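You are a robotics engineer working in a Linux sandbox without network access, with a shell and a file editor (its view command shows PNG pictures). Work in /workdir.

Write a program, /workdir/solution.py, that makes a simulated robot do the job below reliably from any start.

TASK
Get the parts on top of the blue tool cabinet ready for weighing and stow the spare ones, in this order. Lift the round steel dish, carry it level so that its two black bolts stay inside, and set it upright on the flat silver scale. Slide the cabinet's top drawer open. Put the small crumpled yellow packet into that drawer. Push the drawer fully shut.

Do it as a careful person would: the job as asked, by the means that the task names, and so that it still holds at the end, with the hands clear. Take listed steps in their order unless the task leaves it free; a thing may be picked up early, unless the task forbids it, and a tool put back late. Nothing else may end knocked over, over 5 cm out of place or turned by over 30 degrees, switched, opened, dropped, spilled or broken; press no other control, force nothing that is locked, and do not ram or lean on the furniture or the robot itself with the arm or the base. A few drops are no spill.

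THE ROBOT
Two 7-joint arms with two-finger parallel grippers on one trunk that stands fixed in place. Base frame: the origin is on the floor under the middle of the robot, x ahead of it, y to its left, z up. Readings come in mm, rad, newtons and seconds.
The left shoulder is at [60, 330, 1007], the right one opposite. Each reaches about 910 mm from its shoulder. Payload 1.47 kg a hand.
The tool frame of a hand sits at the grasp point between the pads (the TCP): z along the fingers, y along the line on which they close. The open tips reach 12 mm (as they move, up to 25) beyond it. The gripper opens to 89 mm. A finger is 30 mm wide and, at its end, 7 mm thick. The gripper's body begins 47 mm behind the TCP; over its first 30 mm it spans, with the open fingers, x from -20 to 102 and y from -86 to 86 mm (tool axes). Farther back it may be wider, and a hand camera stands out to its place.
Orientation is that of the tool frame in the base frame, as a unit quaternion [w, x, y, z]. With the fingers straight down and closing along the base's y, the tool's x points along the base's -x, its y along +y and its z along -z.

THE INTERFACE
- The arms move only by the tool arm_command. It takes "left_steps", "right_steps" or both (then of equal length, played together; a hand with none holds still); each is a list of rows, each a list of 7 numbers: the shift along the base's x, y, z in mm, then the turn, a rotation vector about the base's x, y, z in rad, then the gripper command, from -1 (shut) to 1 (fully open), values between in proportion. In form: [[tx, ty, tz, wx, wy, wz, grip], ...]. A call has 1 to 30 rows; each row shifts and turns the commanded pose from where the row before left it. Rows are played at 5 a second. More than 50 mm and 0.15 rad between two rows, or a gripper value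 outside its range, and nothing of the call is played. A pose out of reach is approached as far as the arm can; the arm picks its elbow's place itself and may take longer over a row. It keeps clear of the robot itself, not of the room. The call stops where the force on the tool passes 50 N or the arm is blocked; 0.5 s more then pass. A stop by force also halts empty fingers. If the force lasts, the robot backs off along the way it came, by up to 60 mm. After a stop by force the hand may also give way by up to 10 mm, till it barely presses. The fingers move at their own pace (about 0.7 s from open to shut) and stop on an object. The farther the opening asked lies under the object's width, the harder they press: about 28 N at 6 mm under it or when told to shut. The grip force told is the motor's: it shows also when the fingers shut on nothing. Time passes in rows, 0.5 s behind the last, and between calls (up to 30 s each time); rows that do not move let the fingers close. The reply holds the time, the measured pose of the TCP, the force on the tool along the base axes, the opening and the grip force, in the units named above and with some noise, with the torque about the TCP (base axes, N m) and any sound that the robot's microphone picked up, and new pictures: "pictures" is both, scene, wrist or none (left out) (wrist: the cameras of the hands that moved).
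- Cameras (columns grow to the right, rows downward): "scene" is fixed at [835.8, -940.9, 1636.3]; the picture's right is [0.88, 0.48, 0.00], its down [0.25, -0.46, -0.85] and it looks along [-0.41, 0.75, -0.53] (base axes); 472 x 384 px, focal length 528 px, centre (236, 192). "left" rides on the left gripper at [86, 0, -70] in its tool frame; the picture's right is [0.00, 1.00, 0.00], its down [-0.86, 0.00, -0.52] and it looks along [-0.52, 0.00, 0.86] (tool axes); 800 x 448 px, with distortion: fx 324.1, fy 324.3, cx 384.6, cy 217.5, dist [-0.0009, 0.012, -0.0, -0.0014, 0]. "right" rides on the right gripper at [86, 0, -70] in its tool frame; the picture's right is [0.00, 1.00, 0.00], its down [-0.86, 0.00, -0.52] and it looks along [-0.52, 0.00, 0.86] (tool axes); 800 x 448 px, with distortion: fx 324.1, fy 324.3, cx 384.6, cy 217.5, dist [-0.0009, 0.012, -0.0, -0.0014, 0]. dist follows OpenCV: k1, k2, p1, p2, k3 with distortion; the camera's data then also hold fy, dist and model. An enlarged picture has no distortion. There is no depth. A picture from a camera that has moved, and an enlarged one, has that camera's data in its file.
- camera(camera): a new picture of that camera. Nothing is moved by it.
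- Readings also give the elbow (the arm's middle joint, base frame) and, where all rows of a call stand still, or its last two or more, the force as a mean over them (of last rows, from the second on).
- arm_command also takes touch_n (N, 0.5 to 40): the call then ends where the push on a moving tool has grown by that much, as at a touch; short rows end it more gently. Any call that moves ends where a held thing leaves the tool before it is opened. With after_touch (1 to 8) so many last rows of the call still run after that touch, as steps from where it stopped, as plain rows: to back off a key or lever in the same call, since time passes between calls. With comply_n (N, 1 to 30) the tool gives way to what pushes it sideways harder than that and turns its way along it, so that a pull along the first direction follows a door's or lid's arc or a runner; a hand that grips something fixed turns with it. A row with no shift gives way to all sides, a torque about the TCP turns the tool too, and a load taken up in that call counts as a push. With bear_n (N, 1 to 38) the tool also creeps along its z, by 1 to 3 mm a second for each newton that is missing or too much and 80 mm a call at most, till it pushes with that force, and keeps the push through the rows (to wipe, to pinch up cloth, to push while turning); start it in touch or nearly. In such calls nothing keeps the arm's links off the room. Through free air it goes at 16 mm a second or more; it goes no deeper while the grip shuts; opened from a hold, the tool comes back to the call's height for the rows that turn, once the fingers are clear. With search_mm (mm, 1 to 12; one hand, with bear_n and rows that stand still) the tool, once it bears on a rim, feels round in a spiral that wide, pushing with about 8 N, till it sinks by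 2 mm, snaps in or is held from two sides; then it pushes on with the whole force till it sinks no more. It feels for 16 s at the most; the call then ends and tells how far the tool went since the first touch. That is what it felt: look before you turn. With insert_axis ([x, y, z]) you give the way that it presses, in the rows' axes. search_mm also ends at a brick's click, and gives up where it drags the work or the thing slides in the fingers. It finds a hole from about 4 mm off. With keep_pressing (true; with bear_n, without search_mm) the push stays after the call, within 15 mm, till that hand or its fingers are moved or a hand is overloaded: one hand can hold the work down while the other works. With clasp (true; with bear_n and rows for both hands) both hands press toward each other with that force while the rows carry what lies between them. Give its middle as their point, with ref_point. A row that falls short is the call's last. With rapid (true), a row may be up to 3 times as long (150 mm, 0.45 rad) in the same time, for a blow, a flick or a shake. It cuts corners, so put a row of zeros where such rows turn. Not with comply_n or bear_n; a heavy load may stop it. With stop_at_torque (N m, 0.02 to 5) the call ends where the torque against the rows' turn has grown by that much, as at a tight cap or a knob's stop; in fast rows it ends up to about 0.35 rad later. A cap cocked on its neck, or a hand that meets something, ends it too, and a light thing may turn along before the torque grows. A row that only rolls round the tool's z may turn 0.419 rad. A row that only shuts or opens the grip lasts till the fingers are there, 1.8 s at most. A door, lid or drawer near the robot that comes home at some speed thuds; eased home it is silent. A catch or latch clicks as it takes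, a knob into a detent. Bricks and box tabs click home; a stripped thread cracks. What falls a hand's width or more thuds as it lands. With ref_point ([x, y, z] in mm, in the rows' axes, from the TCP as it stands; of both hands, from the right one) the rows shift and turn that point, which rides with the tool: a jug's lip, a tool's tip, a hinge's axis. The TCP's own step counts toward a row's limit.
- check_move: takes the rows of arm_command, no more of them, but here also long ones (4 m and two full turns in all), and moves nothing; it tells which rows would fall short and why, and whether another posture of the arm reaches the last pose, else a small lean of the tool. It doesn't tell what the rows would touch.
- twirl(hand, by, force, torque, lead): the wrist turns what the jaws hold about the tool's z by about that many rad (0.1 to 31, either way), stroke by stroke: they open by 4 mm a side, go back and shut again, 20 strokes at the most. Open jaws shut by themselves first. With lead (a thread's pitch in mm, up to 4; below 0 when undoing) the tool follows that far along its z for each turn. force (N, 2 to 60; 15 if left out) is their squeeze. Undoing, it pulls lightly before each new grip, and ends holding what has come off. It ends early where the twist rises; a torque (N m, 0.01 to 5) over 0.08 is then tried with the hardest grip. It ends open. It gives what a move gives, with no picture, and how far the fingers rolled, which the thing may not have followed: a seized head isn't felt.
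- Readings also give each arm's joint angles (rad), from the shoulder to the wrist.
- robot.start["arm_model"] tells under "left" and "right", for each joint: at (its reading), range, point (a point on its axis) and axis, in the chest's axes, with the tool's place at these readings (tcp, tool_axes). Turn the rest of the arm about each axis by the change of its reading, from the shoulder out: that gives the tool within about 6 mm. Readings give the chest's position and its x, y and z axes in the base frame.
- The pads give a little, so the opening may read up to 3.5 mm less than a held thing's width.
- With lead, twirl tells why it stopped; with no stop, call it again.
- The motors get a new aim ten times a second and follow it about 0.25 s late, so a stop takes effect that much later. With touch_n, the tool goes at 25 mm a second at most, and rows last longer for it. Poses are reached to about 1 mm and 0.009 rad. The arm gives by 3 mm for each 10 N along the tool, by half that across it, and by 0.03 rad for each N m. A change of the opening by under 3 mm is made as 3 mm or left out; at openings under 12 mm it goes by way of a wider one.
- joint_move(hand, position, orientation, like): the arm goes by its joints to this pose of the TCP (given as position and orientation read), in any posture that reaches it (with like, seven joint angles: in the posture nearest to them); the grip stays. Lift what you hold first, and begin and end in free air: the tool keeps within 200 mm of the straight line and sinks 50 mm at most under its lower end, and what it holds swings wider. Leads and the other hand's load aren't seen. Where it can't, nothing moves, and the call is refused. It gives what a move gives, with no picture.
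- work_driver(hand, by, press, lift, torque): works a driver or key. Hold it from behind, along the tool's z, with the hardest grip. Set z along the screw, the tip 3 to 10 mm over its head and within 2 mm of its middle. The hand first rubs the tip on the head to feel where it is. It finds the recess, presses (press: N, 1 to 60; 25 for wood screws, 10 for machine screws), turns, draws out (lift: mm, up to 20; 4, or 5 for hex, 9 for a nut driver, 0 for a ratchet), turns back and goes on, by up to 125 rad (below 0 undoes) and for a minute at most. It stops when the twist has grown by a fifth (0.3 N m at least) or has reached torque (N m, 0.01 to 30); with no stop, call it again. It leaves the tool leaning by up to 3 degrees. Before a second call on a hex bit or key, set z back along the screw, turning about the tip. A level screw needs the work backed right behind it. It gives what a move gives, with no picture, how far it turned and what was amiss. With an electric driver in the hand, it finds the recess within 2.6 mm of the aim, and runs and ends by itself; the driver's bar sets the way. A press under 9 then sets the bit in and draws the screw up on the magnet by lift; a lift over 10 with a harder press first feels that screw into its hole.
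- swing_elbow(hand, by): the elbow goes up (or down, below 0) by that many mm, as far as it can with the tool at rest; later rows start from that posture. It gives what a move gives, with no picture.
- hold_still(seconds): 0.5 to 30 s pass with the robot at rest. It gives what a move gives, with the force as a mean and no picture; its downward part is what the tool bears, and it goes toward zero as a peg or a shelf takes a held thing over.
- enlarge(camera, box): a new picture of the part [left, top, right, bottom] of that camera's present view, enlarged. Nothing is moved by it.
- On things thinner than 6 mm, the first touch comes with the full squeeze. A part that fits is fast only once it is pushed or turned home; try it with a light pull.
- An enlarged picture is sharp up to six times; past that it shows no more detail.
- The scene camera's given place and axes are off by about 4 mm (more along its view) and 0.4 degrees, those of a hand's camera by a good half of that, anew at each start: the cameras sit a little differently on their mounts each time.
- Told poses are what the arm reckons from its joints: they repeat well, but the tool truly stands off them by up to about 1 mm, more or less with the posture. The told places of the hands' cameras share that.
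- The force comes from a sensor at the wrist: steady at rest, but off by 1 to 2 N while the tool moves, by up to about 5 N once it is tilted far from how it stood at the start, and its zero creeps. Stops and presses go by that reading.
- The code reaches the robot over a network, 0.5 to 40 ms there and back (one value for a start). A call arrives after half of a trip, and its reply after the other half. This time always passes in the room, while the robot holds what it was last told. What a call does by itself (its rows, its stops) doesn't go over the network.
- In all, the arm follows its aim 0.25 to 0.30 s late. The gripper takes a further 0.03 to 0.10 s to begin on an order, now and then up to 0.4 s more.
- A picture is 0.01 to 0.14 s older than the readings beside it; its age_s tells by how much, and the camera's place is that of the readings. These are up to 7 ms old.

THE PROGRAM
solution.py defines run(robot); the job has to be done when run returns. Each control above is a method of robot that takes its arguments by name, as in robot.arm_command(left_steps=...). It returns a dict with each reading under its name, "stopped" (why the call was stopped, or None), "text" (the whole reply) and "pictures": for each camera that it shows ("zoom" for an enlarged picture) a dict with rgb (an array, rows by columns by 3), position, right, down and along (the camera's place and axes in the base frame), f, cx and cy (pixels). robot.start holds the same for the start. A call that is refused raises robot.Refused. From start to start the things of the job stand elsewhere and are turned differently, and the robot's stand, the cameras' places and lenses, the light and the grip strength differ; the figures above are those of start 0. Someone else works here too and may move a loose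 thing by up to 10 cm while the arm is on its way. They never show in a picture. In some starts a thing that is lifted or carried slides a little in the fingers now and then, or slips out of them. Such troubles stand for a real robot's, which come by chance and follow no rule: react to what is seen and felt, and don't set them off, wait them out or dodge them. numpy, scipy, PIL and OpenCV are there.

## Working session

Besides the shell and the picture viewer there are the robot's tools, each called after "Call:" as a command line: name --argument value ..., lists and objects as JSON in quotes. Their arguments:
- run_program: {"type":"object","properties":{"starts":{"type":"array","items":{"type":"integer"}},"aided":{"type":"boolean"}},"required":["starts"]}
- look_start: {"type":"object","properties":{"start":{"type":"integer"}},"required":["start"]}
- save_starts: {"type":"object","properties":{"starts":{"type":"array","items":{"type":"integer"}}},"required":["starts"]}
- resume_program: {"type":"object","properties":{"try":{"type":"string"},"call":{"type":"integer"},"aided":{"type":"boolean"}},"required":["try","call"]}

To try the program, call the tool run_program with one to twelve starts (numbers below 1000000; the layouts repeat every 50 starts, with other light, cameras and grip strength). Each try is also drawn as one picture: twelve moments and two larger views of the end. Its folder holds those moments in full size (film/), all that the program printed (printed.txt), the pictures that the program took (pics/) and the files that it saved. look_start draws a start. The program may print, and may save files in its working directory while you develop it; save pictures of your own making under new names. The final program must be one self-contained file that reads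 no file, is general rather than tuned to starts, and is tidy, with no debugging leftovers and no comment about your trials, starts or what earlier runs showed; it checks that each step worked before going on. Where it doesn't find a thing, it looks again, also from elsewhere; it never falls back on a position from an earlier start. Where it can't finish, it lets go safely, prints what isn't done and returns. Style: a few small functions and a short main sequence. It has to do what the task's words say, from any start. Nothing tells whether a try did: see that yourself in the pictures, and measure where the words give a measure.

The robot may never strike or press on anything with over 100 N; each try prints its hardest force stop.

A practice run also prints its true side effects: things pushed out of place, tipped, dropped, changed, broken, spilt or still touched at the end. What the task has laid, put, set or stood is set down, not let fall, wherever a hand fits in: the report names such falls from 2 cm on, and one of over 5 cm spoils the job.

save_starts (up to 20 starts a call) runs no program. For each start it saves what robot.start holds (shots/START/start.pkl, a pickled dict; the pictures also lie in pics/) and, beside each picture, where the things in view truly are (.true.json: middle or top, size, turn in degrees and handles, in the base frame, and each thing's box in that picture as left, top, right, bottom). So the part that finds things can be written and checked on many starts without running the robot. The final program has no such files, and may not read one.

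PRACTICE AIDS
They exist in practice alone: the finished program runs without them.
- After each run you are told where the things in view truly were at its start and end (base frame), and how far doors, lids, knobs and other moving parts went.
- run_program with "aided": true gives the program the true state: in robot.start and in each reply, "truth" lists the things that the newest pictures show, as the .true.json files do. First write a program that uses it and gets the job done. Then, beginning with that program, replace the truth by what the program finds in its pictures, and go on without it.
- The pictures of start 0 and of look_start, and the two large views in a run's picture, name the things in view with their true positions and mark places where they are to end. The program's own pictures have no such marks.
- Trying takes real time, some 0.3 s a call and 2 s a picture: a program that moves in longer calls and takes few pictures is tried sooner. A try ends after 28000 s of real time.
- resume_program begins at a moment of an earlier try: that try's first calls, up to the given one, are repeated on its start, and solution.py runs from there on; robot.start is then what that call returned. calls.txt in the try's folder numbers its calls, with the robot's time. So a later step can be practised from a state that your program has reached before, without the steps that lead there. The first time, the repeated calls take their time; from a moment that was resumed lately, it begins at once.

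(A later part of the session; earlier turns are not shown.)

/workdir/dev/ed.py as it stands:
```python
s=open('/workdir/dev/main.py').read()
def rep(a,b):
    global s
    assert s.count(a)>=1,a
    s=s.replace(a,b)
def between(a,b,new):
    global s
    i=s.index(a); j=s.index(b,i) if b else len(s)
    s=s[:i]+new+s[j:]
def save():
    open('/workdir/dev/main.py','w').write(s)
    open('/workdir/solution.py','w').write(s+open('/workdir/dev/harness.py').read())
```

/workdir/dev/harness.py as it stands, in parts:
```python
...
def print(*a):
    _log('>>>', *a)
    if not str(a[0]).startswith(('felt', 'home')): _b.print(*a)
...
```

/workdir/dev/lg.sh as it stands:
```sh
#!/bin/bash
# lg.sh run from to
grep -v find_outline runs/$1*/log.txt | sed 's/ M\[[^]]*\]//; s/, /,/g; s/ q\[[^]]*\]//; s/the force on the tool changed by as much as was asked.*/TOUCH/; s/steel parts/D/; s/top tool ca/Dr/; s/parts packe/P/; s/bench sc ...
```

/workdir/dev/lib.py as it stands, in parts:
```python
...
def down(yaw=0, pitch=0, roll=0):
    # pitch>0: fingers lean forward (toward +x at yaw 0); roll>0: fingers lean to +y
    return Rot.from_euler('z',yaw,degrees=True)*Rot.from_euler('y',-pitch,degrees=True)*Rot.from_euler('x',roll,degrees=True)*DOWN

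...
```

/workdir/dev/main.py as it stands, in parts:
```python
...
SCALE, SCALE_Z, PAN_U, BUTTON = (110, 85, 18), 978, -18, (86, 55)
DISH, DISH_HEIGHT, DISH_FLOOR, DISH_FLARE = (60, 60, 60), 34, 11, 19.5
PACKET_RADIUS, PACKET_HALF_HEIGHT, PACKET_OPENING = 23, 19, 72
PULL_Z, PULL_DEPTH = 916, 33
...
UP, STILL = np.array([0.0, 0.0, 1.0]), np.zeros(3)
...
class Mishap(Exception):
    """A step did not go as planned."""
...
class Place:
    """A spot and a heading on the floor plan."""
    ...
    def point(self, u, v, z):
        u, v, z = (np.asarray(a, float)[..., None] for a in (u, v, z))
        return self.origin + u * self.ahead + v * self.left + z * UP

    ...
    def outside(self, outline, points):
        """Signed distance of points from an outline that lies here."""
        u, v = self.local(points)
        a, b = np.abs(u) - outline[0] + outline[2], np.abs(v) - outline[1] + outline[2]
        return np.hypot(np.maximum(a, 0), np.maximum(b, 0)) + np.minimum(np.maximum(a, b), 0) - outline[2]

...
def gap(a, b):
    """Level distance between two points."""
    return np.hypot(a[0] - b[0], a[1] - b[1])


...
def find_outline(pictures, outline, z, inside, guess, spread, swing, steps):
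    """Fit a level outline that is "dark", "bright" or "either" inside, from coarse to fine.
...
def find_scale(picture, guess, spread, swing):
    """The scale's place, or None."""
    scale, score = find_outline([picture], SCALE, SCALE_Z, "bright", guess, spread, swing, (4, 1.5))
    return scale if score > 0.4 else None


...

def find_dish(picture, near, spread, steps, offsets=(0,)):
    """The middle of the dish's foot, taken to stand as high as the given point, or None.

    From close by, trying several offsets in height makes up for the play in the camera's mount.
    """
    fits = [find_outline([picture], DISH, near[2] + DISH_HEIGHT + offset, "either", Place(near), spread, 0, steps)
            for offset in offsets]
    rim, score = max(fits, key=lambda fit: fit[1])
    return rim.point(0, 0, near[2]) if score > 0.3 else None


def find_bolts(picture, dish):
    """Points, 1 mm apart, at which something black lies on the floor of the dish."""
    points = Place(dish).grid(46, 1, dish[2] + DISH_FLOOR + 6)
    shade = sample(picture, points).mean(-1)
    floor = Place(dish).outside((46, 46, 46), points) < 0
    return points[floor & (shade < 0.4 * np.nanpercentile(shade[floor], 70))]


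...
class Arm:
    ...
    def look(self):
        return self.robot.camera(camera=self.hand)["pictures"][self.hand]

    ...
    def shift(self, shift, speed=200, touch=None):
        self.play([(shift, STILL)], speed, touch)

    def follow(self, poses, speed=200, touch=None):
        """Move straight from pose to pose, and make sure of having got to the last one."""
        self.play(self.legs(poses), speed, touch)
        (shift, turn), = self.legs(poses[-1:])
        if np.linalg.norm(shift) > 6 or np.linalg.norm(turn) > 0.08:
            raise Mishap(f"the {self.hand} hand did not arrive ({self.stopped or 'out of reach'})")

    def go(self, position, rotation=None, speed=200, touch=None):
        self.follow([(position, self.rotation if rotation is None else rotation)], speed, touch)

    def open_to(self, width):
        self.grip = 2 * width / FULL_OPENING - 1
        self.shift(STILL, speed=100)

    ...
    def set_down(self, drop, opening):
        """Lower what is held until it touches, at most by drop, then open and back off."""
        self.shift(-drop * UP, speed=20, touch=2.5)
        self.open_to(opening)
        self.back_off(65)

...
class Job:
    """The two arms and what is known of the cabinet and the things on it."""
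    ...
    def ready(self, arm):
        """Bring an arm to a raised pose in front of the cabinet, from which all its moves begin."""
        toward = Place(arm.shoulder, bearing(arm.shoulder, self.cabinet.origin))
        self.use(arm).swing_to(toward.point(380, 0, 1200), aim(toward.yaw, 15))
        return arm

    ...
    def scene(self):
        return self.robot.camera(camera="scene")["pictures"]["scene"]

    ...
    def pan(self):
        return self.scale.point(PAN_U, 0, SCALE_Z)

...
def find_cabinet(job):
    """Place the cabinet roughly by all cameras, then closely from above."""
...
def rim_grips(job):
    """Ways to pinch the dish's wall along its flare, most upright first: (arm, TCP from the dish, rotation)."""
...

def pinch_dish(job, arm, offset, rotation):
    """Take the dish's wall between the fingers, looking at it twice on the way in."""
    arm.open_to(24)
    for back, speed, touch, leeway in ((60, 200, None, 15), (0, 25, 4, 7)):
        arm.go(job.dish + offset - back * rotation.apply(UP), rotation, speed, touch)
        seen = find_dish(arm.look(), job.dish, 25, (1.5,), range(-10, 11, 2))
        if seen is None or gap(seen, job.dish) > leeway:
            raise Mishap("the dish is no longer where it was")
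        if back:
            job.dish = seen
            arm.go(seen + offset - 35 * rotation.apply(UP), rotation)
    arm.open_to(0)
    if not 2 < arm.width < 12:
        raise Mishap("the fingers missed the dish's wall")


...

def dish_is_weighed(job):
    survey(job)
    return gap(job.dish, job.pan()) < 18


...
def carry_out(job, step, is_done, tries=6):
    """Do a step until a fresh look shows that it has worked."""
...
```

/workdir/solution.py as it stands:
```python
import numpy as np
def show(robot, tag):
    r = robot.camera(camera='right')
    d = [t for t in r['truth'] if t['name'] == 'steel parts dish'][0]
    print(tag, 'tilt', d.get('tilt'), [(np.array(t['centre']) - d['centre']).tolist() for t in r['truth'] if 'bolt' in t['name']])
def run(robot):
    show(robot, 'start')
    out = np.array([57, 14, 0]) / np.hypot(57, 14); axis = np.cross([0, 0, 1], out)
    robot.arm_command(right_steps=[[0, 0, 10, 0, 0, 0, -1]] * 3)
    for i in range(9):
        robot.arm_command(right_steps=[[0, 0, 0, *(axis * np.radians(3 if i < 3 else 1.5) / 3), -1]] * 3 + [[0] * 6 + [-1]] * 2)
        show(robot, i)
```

```bash
cd /workdir/dev; cp main.py main_v2.py; python3 - <<'E'
from ed import *
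between('def find_dish(', 'def find_bolts(', '''def find_dish(picture, near, spread, steps, offsets=(0,)):
    """The middle of the dish's foot, at one of these offsets in height from the given point, or None."""
    fits = [(*find_outline([picture], DISH, z + DISH_HEIGHT, "either", Place(near), spread, 0, steps), z)
            for z in near[2] + np.array(offsets)]
    rim, score, z = max(fits, key=lambda fit: fit[1])
    return rim.point(0, 0, z) if score > 0.3 else None


''')
between('def pinch_dish(', 'def dish_is_weighed(', '''def sight_dish(arm, near, leeway, complaint):
    """Where the hand's camera sees the dish, which has to be within the leeway of the given point."""
    seen = find_dish(arm.look(), near, 20, (1,), range(-10, 11))
    if seen is None or (np.abs(seen - near) > leeway).any():
        raise Mishap(complaint)
    return seen


def pinch_dish(job, arm, offset, rotation):
    """Take the dish's wall between the fingers; returns where the dish is then seen from the TCP."""
    arm.open_to(24)
    arm.go(job.dish + offset - 60 * rotation.apply(UP), rotation)
    job.dish[:2] = sight_dish(arm, job.dish, 15, "the dish is no longer where it was")[:2]
    arm.go(job.dish + offset - 35 * rotation.apply(UP), rotation)
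    arm.go(job.dish + offset, rotation, speed=25, touch=4)
    arm.open_to(0)
    if not 2 < arm.width < 12:
        raise Mishap("the fingers missed the dish's wall")
    return sight_dish(arm, job.dish, 12, "the dish is not held as planned") - arm.position


def carry_dish(job, arm, offset, hold):
    """Keep the dish low, where it cannot tip far, as far as the scale's edge; then lift it over the pan."""
    line = np.linspace(job.dish, np.append(job.pan()[:2], job.dish[2]), 200)
    beside, crest = (line[np.argmax(job.scale.outside(SCALE, line) < margin)] for margin in (64, 46))
    for spot in (job.dish, beside):
        arm.go(spot + offset + DISH_SKIM * UP, speed=100)
        expected = arm.position + hold
        sag = expected[2] - sight_dish(arm, expected, 6, "the dish slid in the fingers")[2]
    way = (crest + DISH_LIFT * UP, job.pan() + DISH_HOVER * UP)
    arm.follow([(spot + offset + max(sag, 0) * UP, arm.rotation) for spot in way], speed=100)


def weigh_dish(job):
    """Take the dish to the scale's pan, which the fixed camera keeps an eye on, and set it down."""
    arm, offset, rotation = next(rim_grips(job), (None,) * 3)
    if arm is None:
        raise Mishap("no hand can carry the dish to the scale")
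    before = find_scale(job.scene(), job.scale, 40, 5)
    carry_dish(job, arm, offset, pinch_dish(job, job.ready(arm), offset, rotation))
    now = before and find_scale(job.scene(), before, 110, 30)
    if now and gap(now.origin, before.origin) > 15:
        job.scale = Place(job.scale.origin + now.origin - before.origin, job.scale.yaw + now.yaw - before.yaw)
        arm.go(job.pan() + offset + DISH_HOVER * UP, speed=100)
    if arm.width < 2:
        raise Mishap("the dish slipped out")
    arm.set_down(DISH_HOVER + 30, 24)


''')
rep('PACKET_RADIUS, PACKET_HALF','DISH_SKIM, DISH_LIFT, DISH_HOVER = 12, 25, 20\nPACKET_RADIUS, PACKET_HALF')
save()
E
cat > x_dish.py <<'E'

def run(robot):
    job = Job(robot)
    find_cabinet(job)
    carry_out(job, weigh_dish, dish_is_weighed)
E
cd ..; cat dev/main.py dev/x_dish.py dev/harness.py > solution.py; dev/lg.sh 012_start0 60 100 170
```

```text
#60 look<stow_packet D:[640.0,29.0,995.0] Dr:297.3 P:[585.0,159.0,979.0] S:[656.0,30.0,969.0]
= find_packet [585.8 157.4 979. ]
#61 go<stow_packet l t111.5 [586.5,157.3,1045.0] F[-0.3,0.4,0.2] w72.0
#62 go<stow_packet l t114.0 [585.8,157.5,1000.4] F[0.0,0.0,0.0] w72.0
#63 open_to<stow_packet l t115.4 [585.8,157.5,1000.3] F[0.2,0.0,-0.1] w0.0
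>>> Trying again: the fingers missed the packet.
#64 back_off<let_go l t116.5 [585.9,157.2,1045.2] F[0.2,0.0,-0.1] w0.0
#65 rise<let_go l t117.8 [585.6,157.3,1140.0] F[0.1,0.4,0.2] w0.0
#66 swing_to<park<use l t120.1 [224.5,615.7,1220.3] F[-0.2,-0.1,-0.2] w0.0
#67 swing_to<view<survey r t122.0 [455.2,-96.9,1299.4] F[0.2,0.1,0.1] w88.8
#68 look<view<survey D:[640.0,29.0,995.0] Dr:297.3 P:[660.0,186.0,979.0] S:[656.0,30.0,969.0]
= find_scale Place([658.9  29.5],0.22)
= find_dish [649.4  33.  969. ]
= find_dish [643.4  30.  978. ]
= find_bolts n=903
= find_packet [662.  185.3 979. ]
#69 swing_to<park<use r t125.5 [225.3,-615.9,1219.8] F[0.2,-0.1,0.1] w88.8
#70 swing_to<ready<stow_packet l t127.8 [333.0,65.7,1200.1] F[-0.6,0.1,-0.3] w0.0
= packet_grip ([662.  185.3 991. ],z[-0. -0. -1.] x[ 0.73 -0.69  0.  ])
= packet_berth ([323.8  76.3 883. ],z[-0. -0. -1.] x[ 0.83 -0.56 -0.  ])
= low_route ([ 662.   185.3 1017. ],[ 598.6  162.4 1017. ],[ 503.4  162.  1017. ],[ 323.8   76.3 1017. ])
#71 open_to<stow_packet l t130.3 [333.7,66.2,1199.7] F[-0.3,0.1,0.1] w72.0
#72 go<stow_packet l t133.2 [661.8,186.1,1060.4] F[0.4,-0.1,-0.3] w72.0
#73 look<stow_packet D:[640.0,29.0,995.0] Dr:297.3 P:[660.0,186.0,979.0] S:[656.0,30.0,969.0]
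= find_packet [661.6 183.7 979. ]
#74 go<stow_packet l t134.2 [661.3,183.8,1035.9] F[0.0,0.3,-0.1] w72.0
#75 go<stow_packet l t136.7 [661.9,184.0,991.4] F[0.0,0.1,0.1] w72.0
#76 open_to<stow_packet l t138.2 [661.6,184.1,992.1] F[0.0,0.1,0.4] w42.4
#77 go<stow_packet l t139.1 [661.6,183.9,1016.4] F[-0.1,0.0,-0.3] w42.4
#78 stow_packet l t142.9 [324.2,76.1,901.0] F[-0.1,0.1,0.0] w42.4
#79 set_down<stow_packet l t144.8 [324.4,76.2,884.0] F[-0.3,0.3,0.7] w42.4 !! stopped in row 7 (left hand): TOUCH
#80 open_to<set_down<stow_packet l t145.9 [324.4,76.2,884.0] F[-0.2,0.2,0.2] w72.5
#81 back_off<set_down<stow_packet l t147.2 [324.6,76.4,949.0] F[-0.1,0.1,-0.2] w72.5
#82 rise<park<use l t149.0 [324.5,76.7,1139.8] F[0.0,0.1,-0.4] w72.5
#83 swing_to<park<use l t152.1 [225.3,614.7,1220.1] F[-0.2,0.0,-0.1] w72.5
#84 swing_to<view<survey r t154.1 [455.9,-97.8,1299.4] F[-0.1,-0.2,-0.3] w88.8
#85 look<view<survey D:[640.0,29.0,995.0] Dr:297.3 P:[321.0,77.0,871.0] S:[656.0,30.0,969.0]
= find_scale Place([657.4  31. ],0.22)
= find_dish [647.4  35.  969. ]
= find_dish [642.9  30.5 978. ]
= find_bolts n=927
= find_packet [323.9  77.1 871. ]
#86 swing_to<view<measure_drawer r t157.0 [454.3,-98.7,1299.9] F[-0.1,-0.1,0.0] w88.8
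#87 look<view<measure_drawer D:[640.0,29.0,995.0] Dr:297.3 P:[321.0,77.0,871.0] S:[656.0,30.0,969.0]
= find_drawer 296.00
= find_tools n=1359
#88 swing_to<ready<shut_drawer r t158.5 [396.9,-154.7,1200.0] F[0.2,0.0,-0.1] w88.8
#89 open_to<shut_drawer r t159.9 [397.1,-154.5,1200.0] F[0.0,-0.1,0.2] w0.0
#90 go<shut_drawer r t162.4 [171.8,10.8,1004.5] F[0.2,-0.2,0.1] w0.0
#91 go<shut_drawer r t165.8 [172.3,10.2,937.5] F[0.0,-0.1,0.0] w0.0
#92 go<shut_drawer r t177.6 [446.2,11.5,924.2] F[-3.9,-0.5,-0.1] w0.0
#93 shut_drawer r t181.1 [477.5,12.7,925.9] F[-0.2,0.2,0.4] w0.0 !! heard: click | stopped in row 15 (right hand): TOUCH
>>> home 0.1
#94 shut_drawer r t182.1 [448.7,10.4,925.1] F[-0.1,-0.2,0.1] w0.0
#95 rise<use<view r t184.0 [447.8,11.6,1140.5] F[0.2,-0.2,-0.2] w0.0
#96 swing_to<view<measure_drawer r t185.7 [454.5,-98.0,1300.2] F[0.1,0.0,-0.1] w0.0
#97 open_to<view<measure_drawer r t187.0 [454.8,-98.5,1300.3] F[0.1,0.2,0.0] w88.8
#98 look<view<measure_drawer D:[640.0,29.0,995.0] Dr:-0.0 P:[620.0,77.0,871.0] S:[656.0,30.0,969.0]
= find_drawer -2.00
#99 swing_to<view<survey r t188.3 [454.3,-97.9,1299.7] F[-0.1,0.2,-0.2] w88.8
#100 look<view<survey D:[640.0,29.0,995.0] Dr:-0.0 P:[620.0,77.0,871.0] S:[656.0,30.0,969.0]
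= find_scale Place([657.4  29.5],0.22)
= find_dish [647.4  33.  969. ]
= find_dish [642.9  30.  978. ]
= find_bolts n=910
```

Call:
run_program --starts '[34,59,57]' --aided true

```text
start 34: the program ran to its end; ended at 42 s after 27 calls; force stops 0; side effects: none; picture: runs/016_start34/film.png
truly, at the start (base frame, mm): steel parts dish middle [787.0, -180.0, 977.0], turned 90.0 degrees; bench scale pan top [749.0, 30.0, 978.0], turned 90.0 degrees; top tool cabinet drawer middle [719.0, -100.0, 872.0], slid to 0.0 (shut 0.0, open 375.0); parts packet middle [810.0, 167.0, 979.0], turned -52.0 degrees
truly, at the end (base frame, mm): steel parts dish middle [747.0, 29.0, 995.0], turned 90.0 degrees; bench scale pan top [749.0, 30.0, 978.0], turned 90.0 degrees; top tool cabinet drawer middle [719.0, -100.0, 872.0], slid to 0.0 (shut 0.0, open 375.0); parts packet middle [810.0, 167.0, 979.0], turned -52.0 degrees; black bolt middle [736.0, 17.0, 996.0], turned 92.0 degrees; black bolt middle [747.0, 42.0, 996.0], turned 92.0 degrees; bench scale middle [767.0, 30.0, 969.0], turned 90.0 degrees
truly, parts that move: top tool cabinet drawer slides from 0 (shut) to 375 (open) mm: 0 at the start, 0 to 0 on the way, 0 at the end; second tool cabinet drawer slides from 0 (shut) to 375 (open) mm: 0 at the start, 0 to 0 on the way, 0 at the end; bench scale tare button slides from 0 (shut) to 2 (open) mm: -0 at the start, -0 to -0 on the way, -0 at the end; third tool cabinet drawer slides from 0 (shut) to 375 (open) mm: 0 at the start, 0 to 0 on the way, 0 at the end; fourth tool cabinet drawer slides from 0 (shut) to 375 (open) mm: 0 at the start, 0 to 0 on the way, 0 at the end

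start 59: the program ran to its end; ended at 71 s after 48 calls; force stops 0; side effects: none; picture: runs/016_start59/film.png
truly, at the start (base frame, mm): steel parts dish middle [731.0, -80.0, 977.0], turned 90.0 degrees; bench scale pan top [693.0, 130.0, 978.0], turned 90.0 degrees; top tool cabinet drawer middle [669.0, 0.0, 872.0], slid to 0.0 (shut 0.0, open 375.0); parts packet middle [734.0, 274.0, 979.0], turned -47.0 degrees; black bolt middle [720.0, -92.0, 978.0], turned 92.0 degrees; black bolt middle [731.0, -67.0, 978.0], turned 92.0 degrees; bench scale middle [711.0, 130.0, 969.0], turned 90.0 degrees
truly, at the end (base frame, mm): steel parts dish middle [693.0, 131.0, 995.0], turned 84.0 degrees; bench scale pan top [693.0, 130.0, 978.0], turned 90.0 degrees; top tool cabinet drawer middle [669.0, 0.0, 872.0], slid to 0.0 (shut 0.0, open 375.0); parts packet middle [734.0, 274.0, 979.0], turned -47.0 degrees; black bolt middle [682.0, 120.0, 996.0], turned 87.0 degrees; black bolt middle [695.0, 143.0, 996.0], turned 86.0 degrees; bench scale middle [711.0, 130.0, 969.0], turned 90.0 degrees
truly, parts that move: top tool cabinet drawer slides from 0 (shut) to 375 (open) mm: 0 at the start, 0 to 0 on the way, 0 at the end; bench scale tare button slides from 0 (shut) to 2 (open) mm: -0 at the start, -0 to -0 on the way, -0 at the end; second tool cabinet drawer slides from 0 (shut) to 375 (open) mm: 0 at the start, 0 to 0 on the way, 0 at the end; third tool cabinet drawer slides from 0 (shut) to 375 (open) mm: 0 at the start, 0 to 0 on the way, 0 at the end; fourth tool cabinet drawer slides from 0 (shut) to 375 (open) mm: 0 at the start, 0 to 0 on the way, 0 at the end
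#20 ['carry_dish', 'weigh_dish'] stopped in row 9 (left hand): the held thing left the tool; the commanded pose is now the measured one
Trying again: the dish slipped out.

start 57: the program ran to its end; ended at 44 s after 28 calls; force stops 0; side effects: none; picture: runs/016_start57/film.png
truly, at the start (base frame, mm): steel parts dish middle [734.0, -80.0, 977.0], turned 90.0 degrees; bench scale pan top [696.0, 130.0, 978.0], turned 90.0 degrees; top tool cabinet drawer middle [669.0, 0.0, 872.0], slid to 0.0 (shut 0.0, open 375.0); parts packet middle [663.0, 300.0, 979.0], turned -113.0 degrees; bench scale middle [714.0, 130.0, 969.0], turned 90.0 degrees
truly, at the end (base frame, mm): steel parts dish middle [693.0, 129.0, 995.0], turned 86.0 degrees; bench scale pan top [696.0, 130.0, 978.0], turned 90.0 degrees; top tool cabinet drawer middle [669.0, 0.0, 872.0], slid to 0.0 (shut 0.0, open 375.0); parts packet middle [663.0, 300.0, 979.0], turned -113.0 degrees; black bolt middle [682.0, 119.0, 996.0], turned 88.0 degrees; black bolt middle [694.0, 142.0, 996.0], turned 88.0 degrees; bench scale middle [714.0, 130.0, 969.0], turned 90.0 degrees
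truly, parts that move: top tool cabinet drawer slides from 0 (shut) to 375 (open) mm: 0 at the start, 0 to 0 on the way, 0 at the end; bench scale tare button slides from 0 (shut) to 2 (open) mm: -0 at the start, -0 to -0 on the way, -0 at the end; second tool cabinet drawer slides from 0 (shut) to 375 (open) mm: 0 at the start, 0 to 0 on the way, 0 at the end; third tool cabinet drawer slides from 0 (shut) to 375 (open) mm: 0 at the start, 0 to 0 on the way, 0 at the end; fourth tool cabinet drawer slides from 0 (shut) to 375 (open) mm: 0 at the start, 0 to 0 on the way, 0 at the end
```

```bash
cd /workdir; dev/lg.sh 012_start0 55 59 170 | grep packet_grip; dev/lg.sh 016_start34 12 30 130; echo; dev/lg.sh 016_start59 13 50 130
```

```text
= packet_grip ([ 586.7  158.  1000. ],z[-0. -0. -1.] x[ 0.53 -0.85  0.  ])
#12 go<pinch_dish<weigh_dish r t23.8 [729.6,-191.5,998.8] F[0.0,-0.2,-0.2] w23.9
#13 open_to<pinch_dish<weigh_dish r t24.8 [729.6,-191.4,998.7] F[-0.1,-0.1,-0.3] w5.7
#14 look<sight_dish<pinch_dish D:[787.0,-180.0,977.0] Dr:0.0 P:[810.0,167.0,979.0] S:[767.0,30.0,969.0]
= find_dish [ 787. -179.  961.]
#15 go<carry_dish<weigh_dish r t26.5 [728.6,-191.9,1010.0] F[0.3,-0.1,-1.9] w5.7
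#16 look<sight_dish<carry_dish D:[786.0,-180.0,988.0] Dr:0.0 P:[810.0,167.0,979.0] S:[767.0,30.0,969.0]
= find_dish [ 787.  -180.5  971.3]
#17 go<carry_dish<weigh_dish r t28.7 [717.6,-130.8,1011.3] F[0.2,-0.3,-2.0] w5.7
#18 look<sight_dish<carry_dish D:[775.0,-119.0,989.0]/1 Dr:0.0 P:[810.0,167.0,979.0] S:[767.0,30.0,969.0]
= find_dish [ 776.  -119.4  972.6]
#19 carry_dish<weigh_dish r t31.9 [690.0,16.4,1038.0] F[0.5,-0.6,-2.2] w5.7
#20 scene<weigh_dish D:[748.0,28.0,1016.0]/1 Dr:0.0 P:[810.0,167.0,979.0] S:[767.0,30.0,969.0]
= find_scale Place([770.   27.5],0.22)
#21 set_down<weigh_dish r t34.5 [688.7,17.5,1016.7] F[-0.3,-0.5,-0.7] w5.7 !! stopped in row 8 (right hand): TOUCH
#22 open_to<set_down<weigh_dish r t35.5 [688.8,17.5,1016.8] F[0.3,-0.2,-0.2] w23.9
#23 back_off<set_down<weigh_dish r t37.0 [667.4,13.6,1078.6] F[0.4,-0.1,-0.2] w23.9
#24 rise<use<view r t38.3 [625.1,-11.1,1139.5] F[0.2,-0.3,-0.5] w23.9
#25 swing_to<view<survey r t41.0 [501.2,-97.8,1299.8] F[0.2,-0.3,-0.3] w23.9
#26 open_to<view<survey r t42.4 [501.2,-97.8,1299.9] F[0.1,-0.4,-0.1] w88.8
#27 look<view<survey D:[747.0,29.0,995.0] Dr:0.0 P:[810.0,167.0,979.0] S:[767.0,30.0,969.0]
= find_scale Place([764.5  30. ],0.22)
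= find_dish [750.5  31.5 969. ]
= find_dish [744.5  28.5 978. ]
= find_bolts n=861

#13 go<pinch_dish<weigh_dish l t27.4 [677.4,-47.5,999.8] F[-0.2,-0.8,0.6] w24.1
#14 open_to<pinch_dish<weigh_dish l t28.6 [677.4,-47.6,1000.4] F[0.0,-1.3,1.8] w4.7
#15 look<sight_dish<pinch_dish D:[729.0,-78.0,977.0] Dr:0.0 P:[734.0,274.0,979.0] S:[711.0,130.0,969.0]
= find_dish [726.5 -77.  960. ]
#16 go<carry_dish<weigh_dish l t30.9 [677.6,-47.2,1010.8] F[-0.3,-0.7,-1.8] w4.7
#17 look<sight_dish<carry_dish D:[729.0,-78.0,987.0] Dr:0.0 P:[734.0,274.0,979.0] S:[711.0,130.0,969.0]
= find_dish [726.7 -76.6 970.4]
#18 go<carry_dish<weigh_dish l t33.6 [667.7,12.6,1009.9] F[-0.2,-0.7,-1.7] w4.7
#19 look<sight_dish<carry_dish D:[720.0,-18.0,986.0] Dr:0.0 P:[734.0,274.0,979.0] S:[711.0,130.0,969.0]
= find_dish [716.8 -16.8 968.5]
#20 carry_dish<weigh_dish l t36.5 [641.1,161.8,1038.5] F[-0.4,-0.5,0.1] w0.0 !! stopped in row 9 (left hand): the held thing left 
#21 scene<weigh_dish D:[702.0,80.0,995.0] Dr:0.0 P:[734.0,274.0,979.0] S:[711.0,130.0,969.0]
= find_scale Place([711.5 133.5],-0.40)
>>> Trying again: the dish slipped out.
#22 back_off<let_go l t38.1 [628.0,170.5,1080.7] F[-0.1,-0.6,0.0] w0.0
#23 rise<let_go l t39.2 [627.6,170.1,1139.6] F[-0.2,-0.6,0.1] w0.0
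#24 swing_to<view<survey l t41.3 [457.3,0.3,1299.8] F[-0.3,-1.2,0.1] w0.0
#25 open_to<view<survey l t43.4 [456.2,0.3,1299.8] F[-0.2,-1.5,0.0] w88.9
#26 look<view<survey D:[702.0,80.0,995.0] Dr:0.0 P:[734.0,274.0,979.0] S:[711.0,130.0,969.0]
= find_scale Place([710. 132.],0.22)
= find_dish [707.5  81.5 969. ]
= find_dish [701.5  80.  978. ]
= find_bolts n=886
#27 scene<weigh_dish D:[702.0,80.0,995.0] Dr:0.0 P:[734.0,274.0,979.0] S:[711.0,130.0,969.0]
= find_scale Place([711.5 133.5],-0.20)
#28 swing_to<ready<weigh_dish l t47.0 [365.8,104.9,1199.6] F[-0.1,-0.4,0.4] w88.9
#29 open_to<pinch_dish<weigh_dish l t48.3 [365.7,104.6,1200.0] F[-0.3,-0.4,0.2] w24.1
#30 go<pinch_dish<weigh_dish l t52.2 [628.0,107.7,1073.3] F[-0.3,-0.6,0.0] w24.1
#31 look<sight_dish<pinch_dish D:[702.0,80.0,995.0] Dr:0.0 P:[734.0,274.0,979.0] S:[711.0,130.0,969.0]
= find_dish [698.5  80.  977. ]
#32 go<pinch_dish<weigh_dish l t53.9 [633.1,105.4,1049.7] F[-0.3,-0.7,0.1] w24.1
#33 go<pinch_dish<weigh_dish l t56.0 [644.3,101.7,1016.8] F[-0.3,-0.7,0.3] w24.1
#34 open_to<pinch_dish<weigh_dish l t56.9 [644.5,101.9,1017.4] F[0.9,-0.5,1.1] w5.8
#35 look<sight_dish<pinch_dish D:[700.0,80.0,995.0] Dr:0.0 P:[734.0,274.0,979.0] S:[711.0,130.0,969.0]
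= find_dish [696.5  80.  978. ]
#36 go<carry_dish<weigh_dish l t58.4 [644.0,100.6,1026.9] F[-0.5,-0.9,-2.1] w5.8
#37 look<sight_dish<carry_dish D:[699.0,79.0,1004.0]/1 Dr:0.0 P:[734.0,274.0,979.0] S:[711.0,130.0,969.0]
= find_dish [696.   78.7 986.5]
#38 go<carry_dish<weigh_dish l t59.9 [643.8,101.8,1029.5] F[-0.1,-0.6,-1.9] w5.8
#39 look<sight_dish<carry_dish D:[699.0,80.0,1007.0]/1 Dr:0.0 P:[734.0,274.0,979.0] S:[711.0,130.0,969.0]
= find_dish [696.8  79.9 989.1]
#40 carry_dish<weigh_dish l t62.0 [637.6,152.8,1038.3] F[-0.4,-0.6,-1.7] w5.8
#41 scene<weigh_dish D:[693.0,131.0,1015.0]/1 Dr:0.0 P:[734.0,274.0,979.0] S:[711.0,130.0,969.0]
= find_scale Place([711.5 133.5],-0.20)
#42 set_down<weigh_dish l t64.4 [638.1,152.7,1017.8] F[-0.1,-0.6,-0.8] w5.8 !! stopped in row 7 (left hand): TOUCH
#43 open_to<set_down<weigh_dish l t65.3 [638.1,152.7,1017.8] F[-0.3,-0.5,0.2] w24.1
#44 back_off<set_down<weigh_dish l t66.7 [617.8,160.2,1078.9] F[-0.3,-0.6,0.1] w24.1
#45 rise<use<view l t67.8 [617.5,160.1,1139.8] F[-0.2,-0.5,0.2] w24.1
#46 swing_to<view<survey l t69.2 [455.9,0.6,1299.8] F[-0.7,-1.1,0.6] w24.1
#47 open_to<view<survey l t70.6 [456.4,0.6,1300.1] F[-0.4,-1.3,0.3] w88.9
#48 look<view<survey D:[693.0,131.0,995.0] Dr:0.0 P:[734.0,274.0,979.0] S:[711.0,130.0,969.0]
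= find_scale Place([710. 132.],0.22)
= find_dish [699.5 135.5 969. ]
= find_dish [693.5 132.5 978. ]
= find_bolts n=923
```

```bash
cd /workdir; cat > dev/x_slip.py <<'E'

_carry = carry_dish
def carry_dish(job, arm, offset, hold):
    if getattr(job, 'slipped', False):
        return _carry(job, arm, offset, hold)
    job.slipped = True
    d = [45, 35, 25, 15, 7, 0, -7][int(abs(job.robot.start['right_position'][0]) * 10) % 7]
    _b.print('slip at', d)
    line = np.linspace(job.dish, np.append(job.pan()[:2], job.dish[2]), 200)
    spot = line[np.argmax(job.scale.outside(SCALE, line) < d)]
    arm.go(job.dish + offset + 26 * UP, speed=100)
    arm.go(spot + offset + 28 * UP, speed=100)
    arm.open_to(14)
    arm.shift(25 * UP)
    arm.open_to(0)

def run(robot):
    job = Job(robot)
    find_cabinet(job)
    carry_out(job, weigh_dish, dish_is_weighed)
E
cat dev/main.py dev/x_slip.py dev/harness.py > solution.py
```

```text
(no output)
```

Call:
run_program --starts '[12,13,15,16,17,19,20,21]' --aided true

```text
start 12: the program crashed; ended at 111 s after 69 calls; force stops 0; side effects: none; picture: runs/017_start12/film.png
truly, at the start (base frame, mm): steel parts dish middle [662.0, -230.0, 977.0], turned 90.0 degrees; bench scale pan top [627.0, -20.0, 978.0], turned 90.0 degrees; top tool cabinet drawer middle [669.0, -150.0, 872.0], slid to 0.0 (shut 0.0, open 375.0); parts packet middle [661.0, 112.0, 979.0], turned -7.0 degrees; black bolt middle [651.0, -241.0, 978.0], turned 92.0 degrees; bench scale middle [645.0, -20.0, 969.0], turned 90.0 degrees
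truly, at the end (base frame, mm): steel parts dish middle [640.0, -130.0, 987.0], turned 78.0 degrees; bench scale pan top [627.0, -20.0, 978.0], turned 90.0 degrees; top tool cabinet drawer middle [669.0, -150.0, 872.0], slid to 0.0 (shut 0.0, open 375.0); parts packet middle [661.0, 112.0, 979.0], turned -7.0 degrees; black bolt middle [646.0, -158.0, 978.0], turned 45.0 degrees; black bolt middle [665.0, -159.0, 978.0], turned 38.0 degrees; bench scale middle [645.0, -20.0, 969.0], turned 90.0 degrees
truly, parts that move: top tool cabinet drawer slides from 0 (shut) to 375 (open) mm: 0 at the start, 0 to 0 on the way, 0 at the end; bench scale tare button slides from 0 (shut) to 2 (open) mm: -0 at the start, -0 to -0 on the way, -0 at the end; second tool cabinet drawer slides from 0 (shut) to 375 (open) mm: 0 at the start, 0 to 0 on the way, 0 at the end; third tool cabinet drawer slides from 0 (shut) to 375 (open) mm: 0 at the start, 0 to 0 on the way, 0 at the end; fourth tool cabinet drawer slides from 0 (shut) to 375 (open) mm: 0 at the start, 0 to 0 on the way, 0 at the end
slip at 25
Trying again: the dish slipped out.
Trying again: the dish is no longer where it was.
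Trying again: the dish is no longer where it was.
Trying again: the dish is no longer where it was.
Trying again: the dish is no longer where it was.
Trying again: the dish is no longer where it was.
Traceback (most recent call last):
  File "solution.py", line 819, in run
    _run(_Proxy(robot))
    ~~~~^^^^^^^^^^^^^^^
  File "solution.py", line 765, in run
    carry_out(job, weigh_dish, dish_is_weighed)
    ~~~~~~~~~^^^^^^^^^^^^^^^^^^^^^^^^^^^^^^^^^^
  File "solution.py", line 729, in carry_out
    raise Mishap(f"{tries} tries were not enough")
<run_path>.Mishap: 6 tries were not enough

start 13: the program ran to its end; ended at 74 s after 47 calls; force stops 0; side effects: none; picture: runs/017_start13/film.png
truly, at the start (base frame, mm): steel parts dish middle [663.0, -130.0, 977.0], turned 90.0 degrees; bench scale pan top [626.0, 80.0, 978.0], turned 90.0 degrees; top tool cabinet drawer middle [669.0, -50.0, 872.0], slid to 0.0 (shut 0.0, open 375.0); parts packet middle [694.0, 222.0, 979.0], turned -106.0 degrees; bench scale middle [644.0, 80.0, 969.0], turned 90.0 degrees
truly, at the end (base frame, mm): steel parts dish middle [629.0, 79.0, 995.0], turned 92.0 degrees; bench scale pan top [626.0, 81.0, 978.0], turned 90.0 degrees; top tool cabinet drawer middle [669.0, -50.0, 872.0], slid to 0.0 (shut 0.0, open 375.0); parts packet middle [694.0, 222.0, 979.0], turned -106.0 degrees; black bolt middle [638.0, 59.0, 996.0], turned 92.0 degrees; black bolt middle [658.0, 63.0, 996.0], turned 79.0 degrees; bench scale middle [644.0, 81.0, 969.0], turned 90.0 degrees
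truly, parts that move: top tool cabinet drawer slides from 0 (shut) to 375 (open) mm: 0 at the start, 0 to 0 on the way, 0 at the end; second tool cabinet drawer slides from 0 (shut) to 375 (open) mm: 0 at the start, 0 to 0 on the way, 0 at the end; bench scale tare button slides from 0 (shut) to 2 (open) mm: -0 at the start, -0 to -0 on the way, -0 at the end; third tool cabinet drawer slides from 0 (shut) to 375 (open) mm: 0 at the start, 0 to 0 on the way, 0 at the end; fourth tool cabinet drawer slides from 0 (shut) to 375 (open) mm: 0 at the start, 0 to 0 on the way, 0 at the end
slip at 35
Trying again: the dish slipped out.

start 15: the program crashed; ended at 105 s after 69 calls; force stops 0; side effects: none; picture: runs/017_start15/film.png
truly, at the start (base frame, mm): steel parts dish middle [673.0, -80.0, 977.0], turned 90.0 degrees; bench scale pan top [635.0, 130.0, 978.0], turned 90.0 degrees; top tool cabinet drawer middle [669.0, 0.0, 872.0], slid to 0.0 (shut 0.0, open 375.0); parts packet middle [718.0, 304.0, 979.0], turned 36.0 degrees; bench scale middle [653.0, 130.0, 969.0], turned 90.0 degrees
truly, at the end (base frame, mm): steel parts dish middle [648.0, 30.0, 990.0], turned 89.0 degrees; bench scale pan top [635.0, 130.0, 978.0], turned 90.0 degrees; top tool cabinet drawer middle [669.0, 0.0, 872.0], slid to 0.0 (shut 0.0, open 375.0); parts packet middle [718.0, 304.0, 979.0], turned 36.0 degrees; black bolt middle [640.0, 8.0, 980.0], turned 82.0 degrees; black bolt middle [650.0, 12.0, 983.0], turned 90.0 degrees; bench scale middle [653.0, 130.0, 969.0], turned 90.0 degrees
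truly, parts that move: top tool cabinet drawer slides from 0 (shut) to 375 (open) mm: 0 at the start, 0 to 0 on the way, 0 at the end; bench scale tare button slides from 0 (shut) to 2 (open) mm: -0 at the start, -0 to -0 on the way, -0 at the end; second tool cabinet drawer slides from 0 (shut) to 375 (open) mm: 0 at the start, 0 to 0 on the way, 0 at the end; third tool cabinet drawer slides from 0 (shut) to 375 (open) mm: 0 at the start, 0 to 0 on the way, 0 at the end; fourth tool cabinet drawer slides from 0 (shut) to 375 (open) mm: 0 at the start, 0 to 0 on the way, 0 at the end
slip at 15
Trying again: the dish slipped out.
Trying again: the dish is no longer where it was.
Trying again: the dish is no longer where it was.
Trying again: the dish is no longer where it was.
Trying again: the dish is no longer where it was.
Trying again: the dish is no longer where it was.
Traceback (most recent call last):
  File "solution.py", line 819, in run
    _run(_Proxy(robot))
    ~~~~^^^^^^^^^^^^^^^
  File "solution.py", line 765, in run
    carry_out(job, weigh_dish, dish_is_weighed)
    ~~~~~~~~~^^^^^^^^^^^^^^^^^^^^^^^^^^^^^^^^^^
  File "solution.py", line 729, in carry_out
    raise Mishap(f"{tries} tries were not enough")
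<run_path>.Mishap: 6 tries were not enough

start 16: the program ran to its end; ended at 115 s after 78 calls; force stops 0; side effects: none; picture: runs/017_start16/film.png
truly, at the start (base frame, mm): steel parts dish middle [684.0, -180.0, 977.0], turned 90.0 degrees; bench scale pan top [646.0, 30.0, 978.0], turned 90.0 degrees; top tool cabinet drawer middle [669.0, -100.0, 872.0], slid to 0.0 (shut 0.0, open 375.0); parts packet middle [639.0, 165.0, 979.0], turned 59.0 degrees; black bolt middle [673.0, -191.0, 978.0], turned 92.0 degrees; black bolt middle [684.0, -167.0, 978.0], turned 92.0 degrees; bench scale middle [664.0, 30.0, 969.0], turned 90.0 degrees; bench scale tare button middle [750.0, 85.0, 979.0], slid to -0.0 (shut 0.0, open 2.0)
truly, at the end (base frame, mm): steel parts dish middle [647.0, 26.0, 995.0], turned 78.0 degrees; bench scale pan top [646.0, 30.0, 978.0], turned 90.0 degrees; top tool cabinet drawer middle [669.0, -100.0, 872.0], slid to 0.0 (shut 0.0, open 375.0); parts packet middle [639.0, 165.0, 979.0], turned 59.0 degrees; black bolt middle [662.0, 2.0, 996.0], turned 76.0 degrees; black bolt middle [681.0, 9.0, 996.0], turned 66.0 degrees; bench scale middle [664.0, 30.0, 969.0], turned 90.0 degrees
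truly, parts that move: top tool cabinet drawer slides from 0 (shut) to 375 (open) mm: 0 at the start, 0 to 0 on the way, 0 at the end; bench scale tare button slides from 0 (shut) to 2 (open) mm: -0 at the start, -0 to -0 on the way, -0 at the end; second tool cabinet drawer slides from 0 (shut) to 375 (open) mm: 0 at the start, 0 to 0 on the way, 0 at the end; third tool cabinet drawer slides from 0 (shut) to 375 (open) mm: 0 at the start, 0 to 0 on the way, 0 at the end; fourth tool cabinet drawer slides from 0 (shut) to 375 (open) mm: 0 at the start, 0 to 0 on the way, 0 at the end
slip at 45
Trying again: the dish slipped out.
Trying again: the dish is not held as planned.
Trying again: the dish is not held as planned.

start 17: the program crashed; ended at 141 s after 98 calls; force stops 0; side effects: none; picture: runs/017_start17/film.png
truly, at the start (base frame, mm): steel parts dish middle [681.0, -80.0, 977.0], turned 90.0 degrees; bench scale pan top [643.0, 130.0, 978.0], turned 90.0 degrees; top tool cabinet drawer middle [669.0, 0.0, 872.0], slid to 0.0 (shut 0.0, open 375.0); parts packet middle [732.0, 277.0, 979.0], turned 86.0 degrees; bench scale middle [661.0, 130.0, 969.0], turned 90.0 degrees
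truly, at the end (base frame, mm): steel parts dish middle [662.0, 13.0, 986.0], turned 84.0 degrees; bench scale pan top [643.0, 130.0, 978.0], turned 90.0 degrees; top tool cabinet drawer middle [669.0, 0.0, 872.0], slid to 0.0 (shut 0.0, open 375.0); parts packet middle [732.0, 277.0, 979.0], turned 86.0 degrees; black bolt middle [648.0, -14.0, 979.0], turned 121.0 degrees; black bolt middle [661.0, -14.0, 979.0], turned 129.0 degrees; bench scale middle [661.0, 130.0, 969.0], turned 90.0 degrees
truly, parts that move: top tool cabinet drawer slides from 0 (shut) to 375 (open) mm: 0 at the start, 0 to 0 on the way, 0 at the end; bench scale tare button slides from 0 (shut) to 2 (open) mm: -0 at the start, -0 to -0 on the way, -0 at the end; second tool cabinet drawer slides from 0 (shut) to 375 (open) mm: 0 at the start, 0 to 0 on the way, 0 at the end; third tool cabinet drawer slides from 0 (shut) to 375 (open) mm: 0 at the start, 0 to 0 on the way, 0 at the end; fourth tool cabinet drawer slides from 0 (shut) to 375 (open) mm: 0 at the start, 0 to 0 on the way, 0 at the end
slip at 35
Trying again: the dish slipped out.
Trying again: the dish is not held as planned.
Trying again: the dish is no longer where it was.
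Trying again: the dish is not held as planned.
Trying again: the dish is not held as planned.
Trying again: the dish is not held as planned.
Traceback (most recent call last):
  File "solution.py", line 819, in run
    _run(_Proxy(robot))
    ~~~~^^^^^^^^^^^^^^^
  File "solution.py", line 765, in run
    carry_out(job, weigh_dish, dish_is_weighed)
    ~~~~~~~~~^^^^^^^^^^^^^^^^^^^^^^^^^^^^^^^^^^
  File "solution.py", line 729, in carry_out
    raise Mishap(f"{tries} tries were not enough")
<run_path>.Mishap: 6 tries were not enough

start 19: the program crashed; ended at 106 s after 69 calls; force stops 0; side effects: none; picture: runs/017_start19/film.png
truly, at the start (base frame, mm): steel parts dish middle [735.0, -80.0, 977.0], turned 90.0 degrees; bench scale pan top [697.0, 130.0, 978.0], turned 90.0 degrees; top tool cabinet drawer middle [669.0, 0.0, 872.0], slid to 0.0 (shut 0.0, open 375.0); parts packet middle [875.0, 182.0, 979.0], turned 174.0 degrees; bench scale middle [715.0, 130.0, 969.0], turned 90.0 degrees
truly, at the end (base frame, mm): steel parts dish middle [708.0, 39.0, 994.0], turned 87.0 degrees; bench scale pan top [697.0, 130.0, 978.0], turned 90.0 degrees; top tool cabinet drawer middle [669.0, 0.0, 872.0], slid to 0.0 (shut 0.0, open 375.0); parts packet middle [875.0, 182.0, 979.0], turned 174.0 degrees; black bolt middle [704.0, 17.0, 981.0], turned 68.0 degrees; black bolt middle [727.0, 9.0, 976.0], turned 24.0 degrees; bench scale middle [715.0, 130.0, 969.0], turned 90.0 degrees
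truly, parts that move: top tool cabinet drawer slides from 0 (shut) to 375 (open) mm: 0 at the start, 0 to 0 on the way, 0 at the end; bench scale tare button slides from 0 (shut) to 2 (open) mm: -0 at the start, -0 to -0 on the way, -0 at the end; second tool cabinet drawer slides from 0 (shut) to 375 (open) mm: 0 at the start, 0 to 0 on the way, 0 at the end; third tool cabinet drawer slides from 0 (shut) to 375 (open) mm: 0 at the start, 0 to 0 on the way, 0 at the end; fourth tool cabinet drawer slides from 0 (shut) to 375 (open) mm: 0 at the start, 0 to 0 on the way, 0 at the end
slip at 0
Trying again: the dish slipped out.
Trying again: the dish is no longer where it was.
Trying again: the dish is no longer where it was.
Trying again: the dish is no longer where it was.
Trying again: the dish is no longer where it was.
Trying again: the dish is no longer where it was.
Traceback (most recent call last):
  File "solution.py", line 819, in run
    _run(_Proxy(robot))
    ~~~~^^^^^^^^^^^^^^^
  File "solution.py", line 765, in run
    carry_out(job, weigh_dish, dish_is_weighed)
    ~~~~~~~~~^^^^^^^^^^^^^^^^^^^^^^^^^^^^^^^^^^
  File "solution.py", line 729, in carry_out
    raise Mishap(f"{tries} tries were not enough")
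<run_path>.Mishap: 6 tries were not enough

start 20: the program crashed; ended at 129 s after 74 calls; force stops 0; side effects: none; picture: runs/017_start20/film.png
truly, at the start (base frame, mm): steel parts dish middle [737.0, -130.0, 977.0], turned 90.0 degrees; bench scale pan top [699.0, 80.0, 978.0], turned 90.0 degrees; top tool cabinet drawer middle [669.0, -50.0, 872.0], slid to 0.0 (shut 0.0, open 375.0); parts packet middle [613.0, 229.0, 979.0], turned -61.0 degrees; black bolt middle [726.0, -141.0, 978.0], turned 92.0 degrees; black bolt middle [737.0, -117.0, 978.0], turned 92.0 degrees
truly, at the end (base frame, mm): steel parts dish middle [711.0, -14.0, 992.0], turned 88.0 degrees; bench scale pan top [699.0, 80.0, 978.0], turned 90.0 degrees; top tool cabinet drawer middle [669.0, -50.0, 872.0], slid to 0.0 (shut 0.0, open 375.0); parts packet middle [613.0, 229.0, 979.0], turned -61.0 degrees; black bolt middle [713.0, -38.0, 979.0], turned 64.0 degrees; black bolt middle [730.0, -37.0, 980.0], turned 56.0 degrees; bench scale middle [717.0, 80.0, 969.0], turned 90.0 degrees
truly, parts that move: top tool cabinet drawer slides from 0 (shut) to 375 (open) mm: 0 at the start, 0 to 0 on the way, 0 at the end; second tool cabinet drawer slides from 0 (shut) to 375 (open) mm: 0 at the start, 0 to 0 on the way, 0 at the end; bench scale tare button slides from 0 (shut) to 2 (open) mm: -0 at the start, -0 to -0 on the way, -0 at the end; third tool cabinet drawer slides from 0 (shut) to 375 (open) mm: 0 at the start, 0 to 0 on the way, 0 at the end; fourth tool cabinet drawer slides from 0 (shut) to 375 (open) mm: 0 at the start, 0 to 0 on the way, 0 at the end
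slip at 0
Trying again: the dish slipped out.
Trying again: the dish is no longer where it was.
Trying again: the dish is no longer where it was.
Trying again: the dish is no longer where it was.
Trying again: the dish is no longer where it was.
Trying again: the dish is no longer where it was.
Traceback (most recent call last):
  File "solution.py", line 819, in run
    _run(_Proxy(robot))
    ~~~~^^^^^^^^^^^^^^^
  File "solution.py", line 765, in run
    carry_out(job, weigh_dish, dish_is_weighed)
    ~~~~~~~~~^^^^^^^^^^^^^^^^^^^^^^^^^^^^^^^^^^
  File "solution.py", line 729, in carry_out
    raise Mishap(f"{tries} tries were not enough")
<run_path>.Mishap: 6 tries were not enough

start 21: the program crashed; ended at 101 s after 69 calls; force stops 0; side effects: none; picture: runs/017_start21/film.png
truly, at the start (base frame, mm): steel parts dish middle [663.0, -180.0, 977.0], turned 90.0 degrees; bench scale pan top [626.0, 30.0, 978.0], turned 90.0 degrees; top tool cabinet drawer middle [669.0, -100.0, 872.0], slid to 0.0 (shut 0.0, open 375.0); parts packet middle [802.0, 92.0, 979.0], turned -51.0 degrees; bench scale middle [644.0, 30.0, 969.0], turned 90.0 degrees; bench scale tare button middle [730.0, 85.0, 979.0], slid to -0.0 (shut 0.0, open 2.0)
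truly, at the end (base frame, mm): steel parts dish middle [643.0, -69.0, 990.0], turned 107.0 degrees; bench scale pan top [626.0, 30.0, 978.0], turned 90.0 degrees; top tool cabinet drawer middle [669.0, -100.0, 872.0], slid to 0.0 (shut 0.0, open 375.0); parts packet middle [802.0, 92.0, 979.0], turned -51.0 degrees; black bolt middle [632.0, -104.0, 974.0], turned 169.0 degrees; black bolt middle [676.0, -88.0, 982.0], turned 52.0 degrees; bench scale middle [644.0, 30.0, 969.0], turned 90.0 degrees
truly, parts that move: top tool cabinet drawer slides from 0 (shut) to 375 (open) mm: 0 at the start, 0 to 0 on the way, 0 at the end; bench scale tare button slides from 0 (shut) to 2 (open) mm: -0 at the start, -0 to -0 on the way, -0 at the end; second tool cabinet drawer slides from 0 (shut) to 375 (open) mm: 0 at the start, 0 to 0 on the way, 0 at the end; third tool cabinet drawer slides from 0 (shut) to 375 (open) mm: 0 at the start, 0 to 0 on the way, 0 at the end; fourth tool cabinet drawer slides from 0 (shut) to 375 (open) mm: 0 at the start, 0 to 0 on the way, 0 at the end
slip at 15
Trying again: the dish slipped out.
Trying again: the dish is no longer where it was.
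Trying again: the dish is no longer where it was.
Trying again: the dish is no longer where it was.
Trying again: the dish is no longer where it was.
Trying again: the dish is no longer where it was.
Traceback (most recent call last):
  File "solution.py", line 819, in run
    _run(_Proxy(robot))
    ~~~~^^^^^^^^^^^^^^^
  File "solution.py", line 765, in run
    carry_out(job, weigh_dish, dish_is_weighed)
    ~~~~~~~~~^^^^^^^^^^^^^^^^^^^^^^^^^^^^^^^^^^
  File "solution.py", line 729, in carry_out
    raise Mishap(f"{tries} tries were not enough")
<run_path>.Mishap: 6 tries were not enough
```

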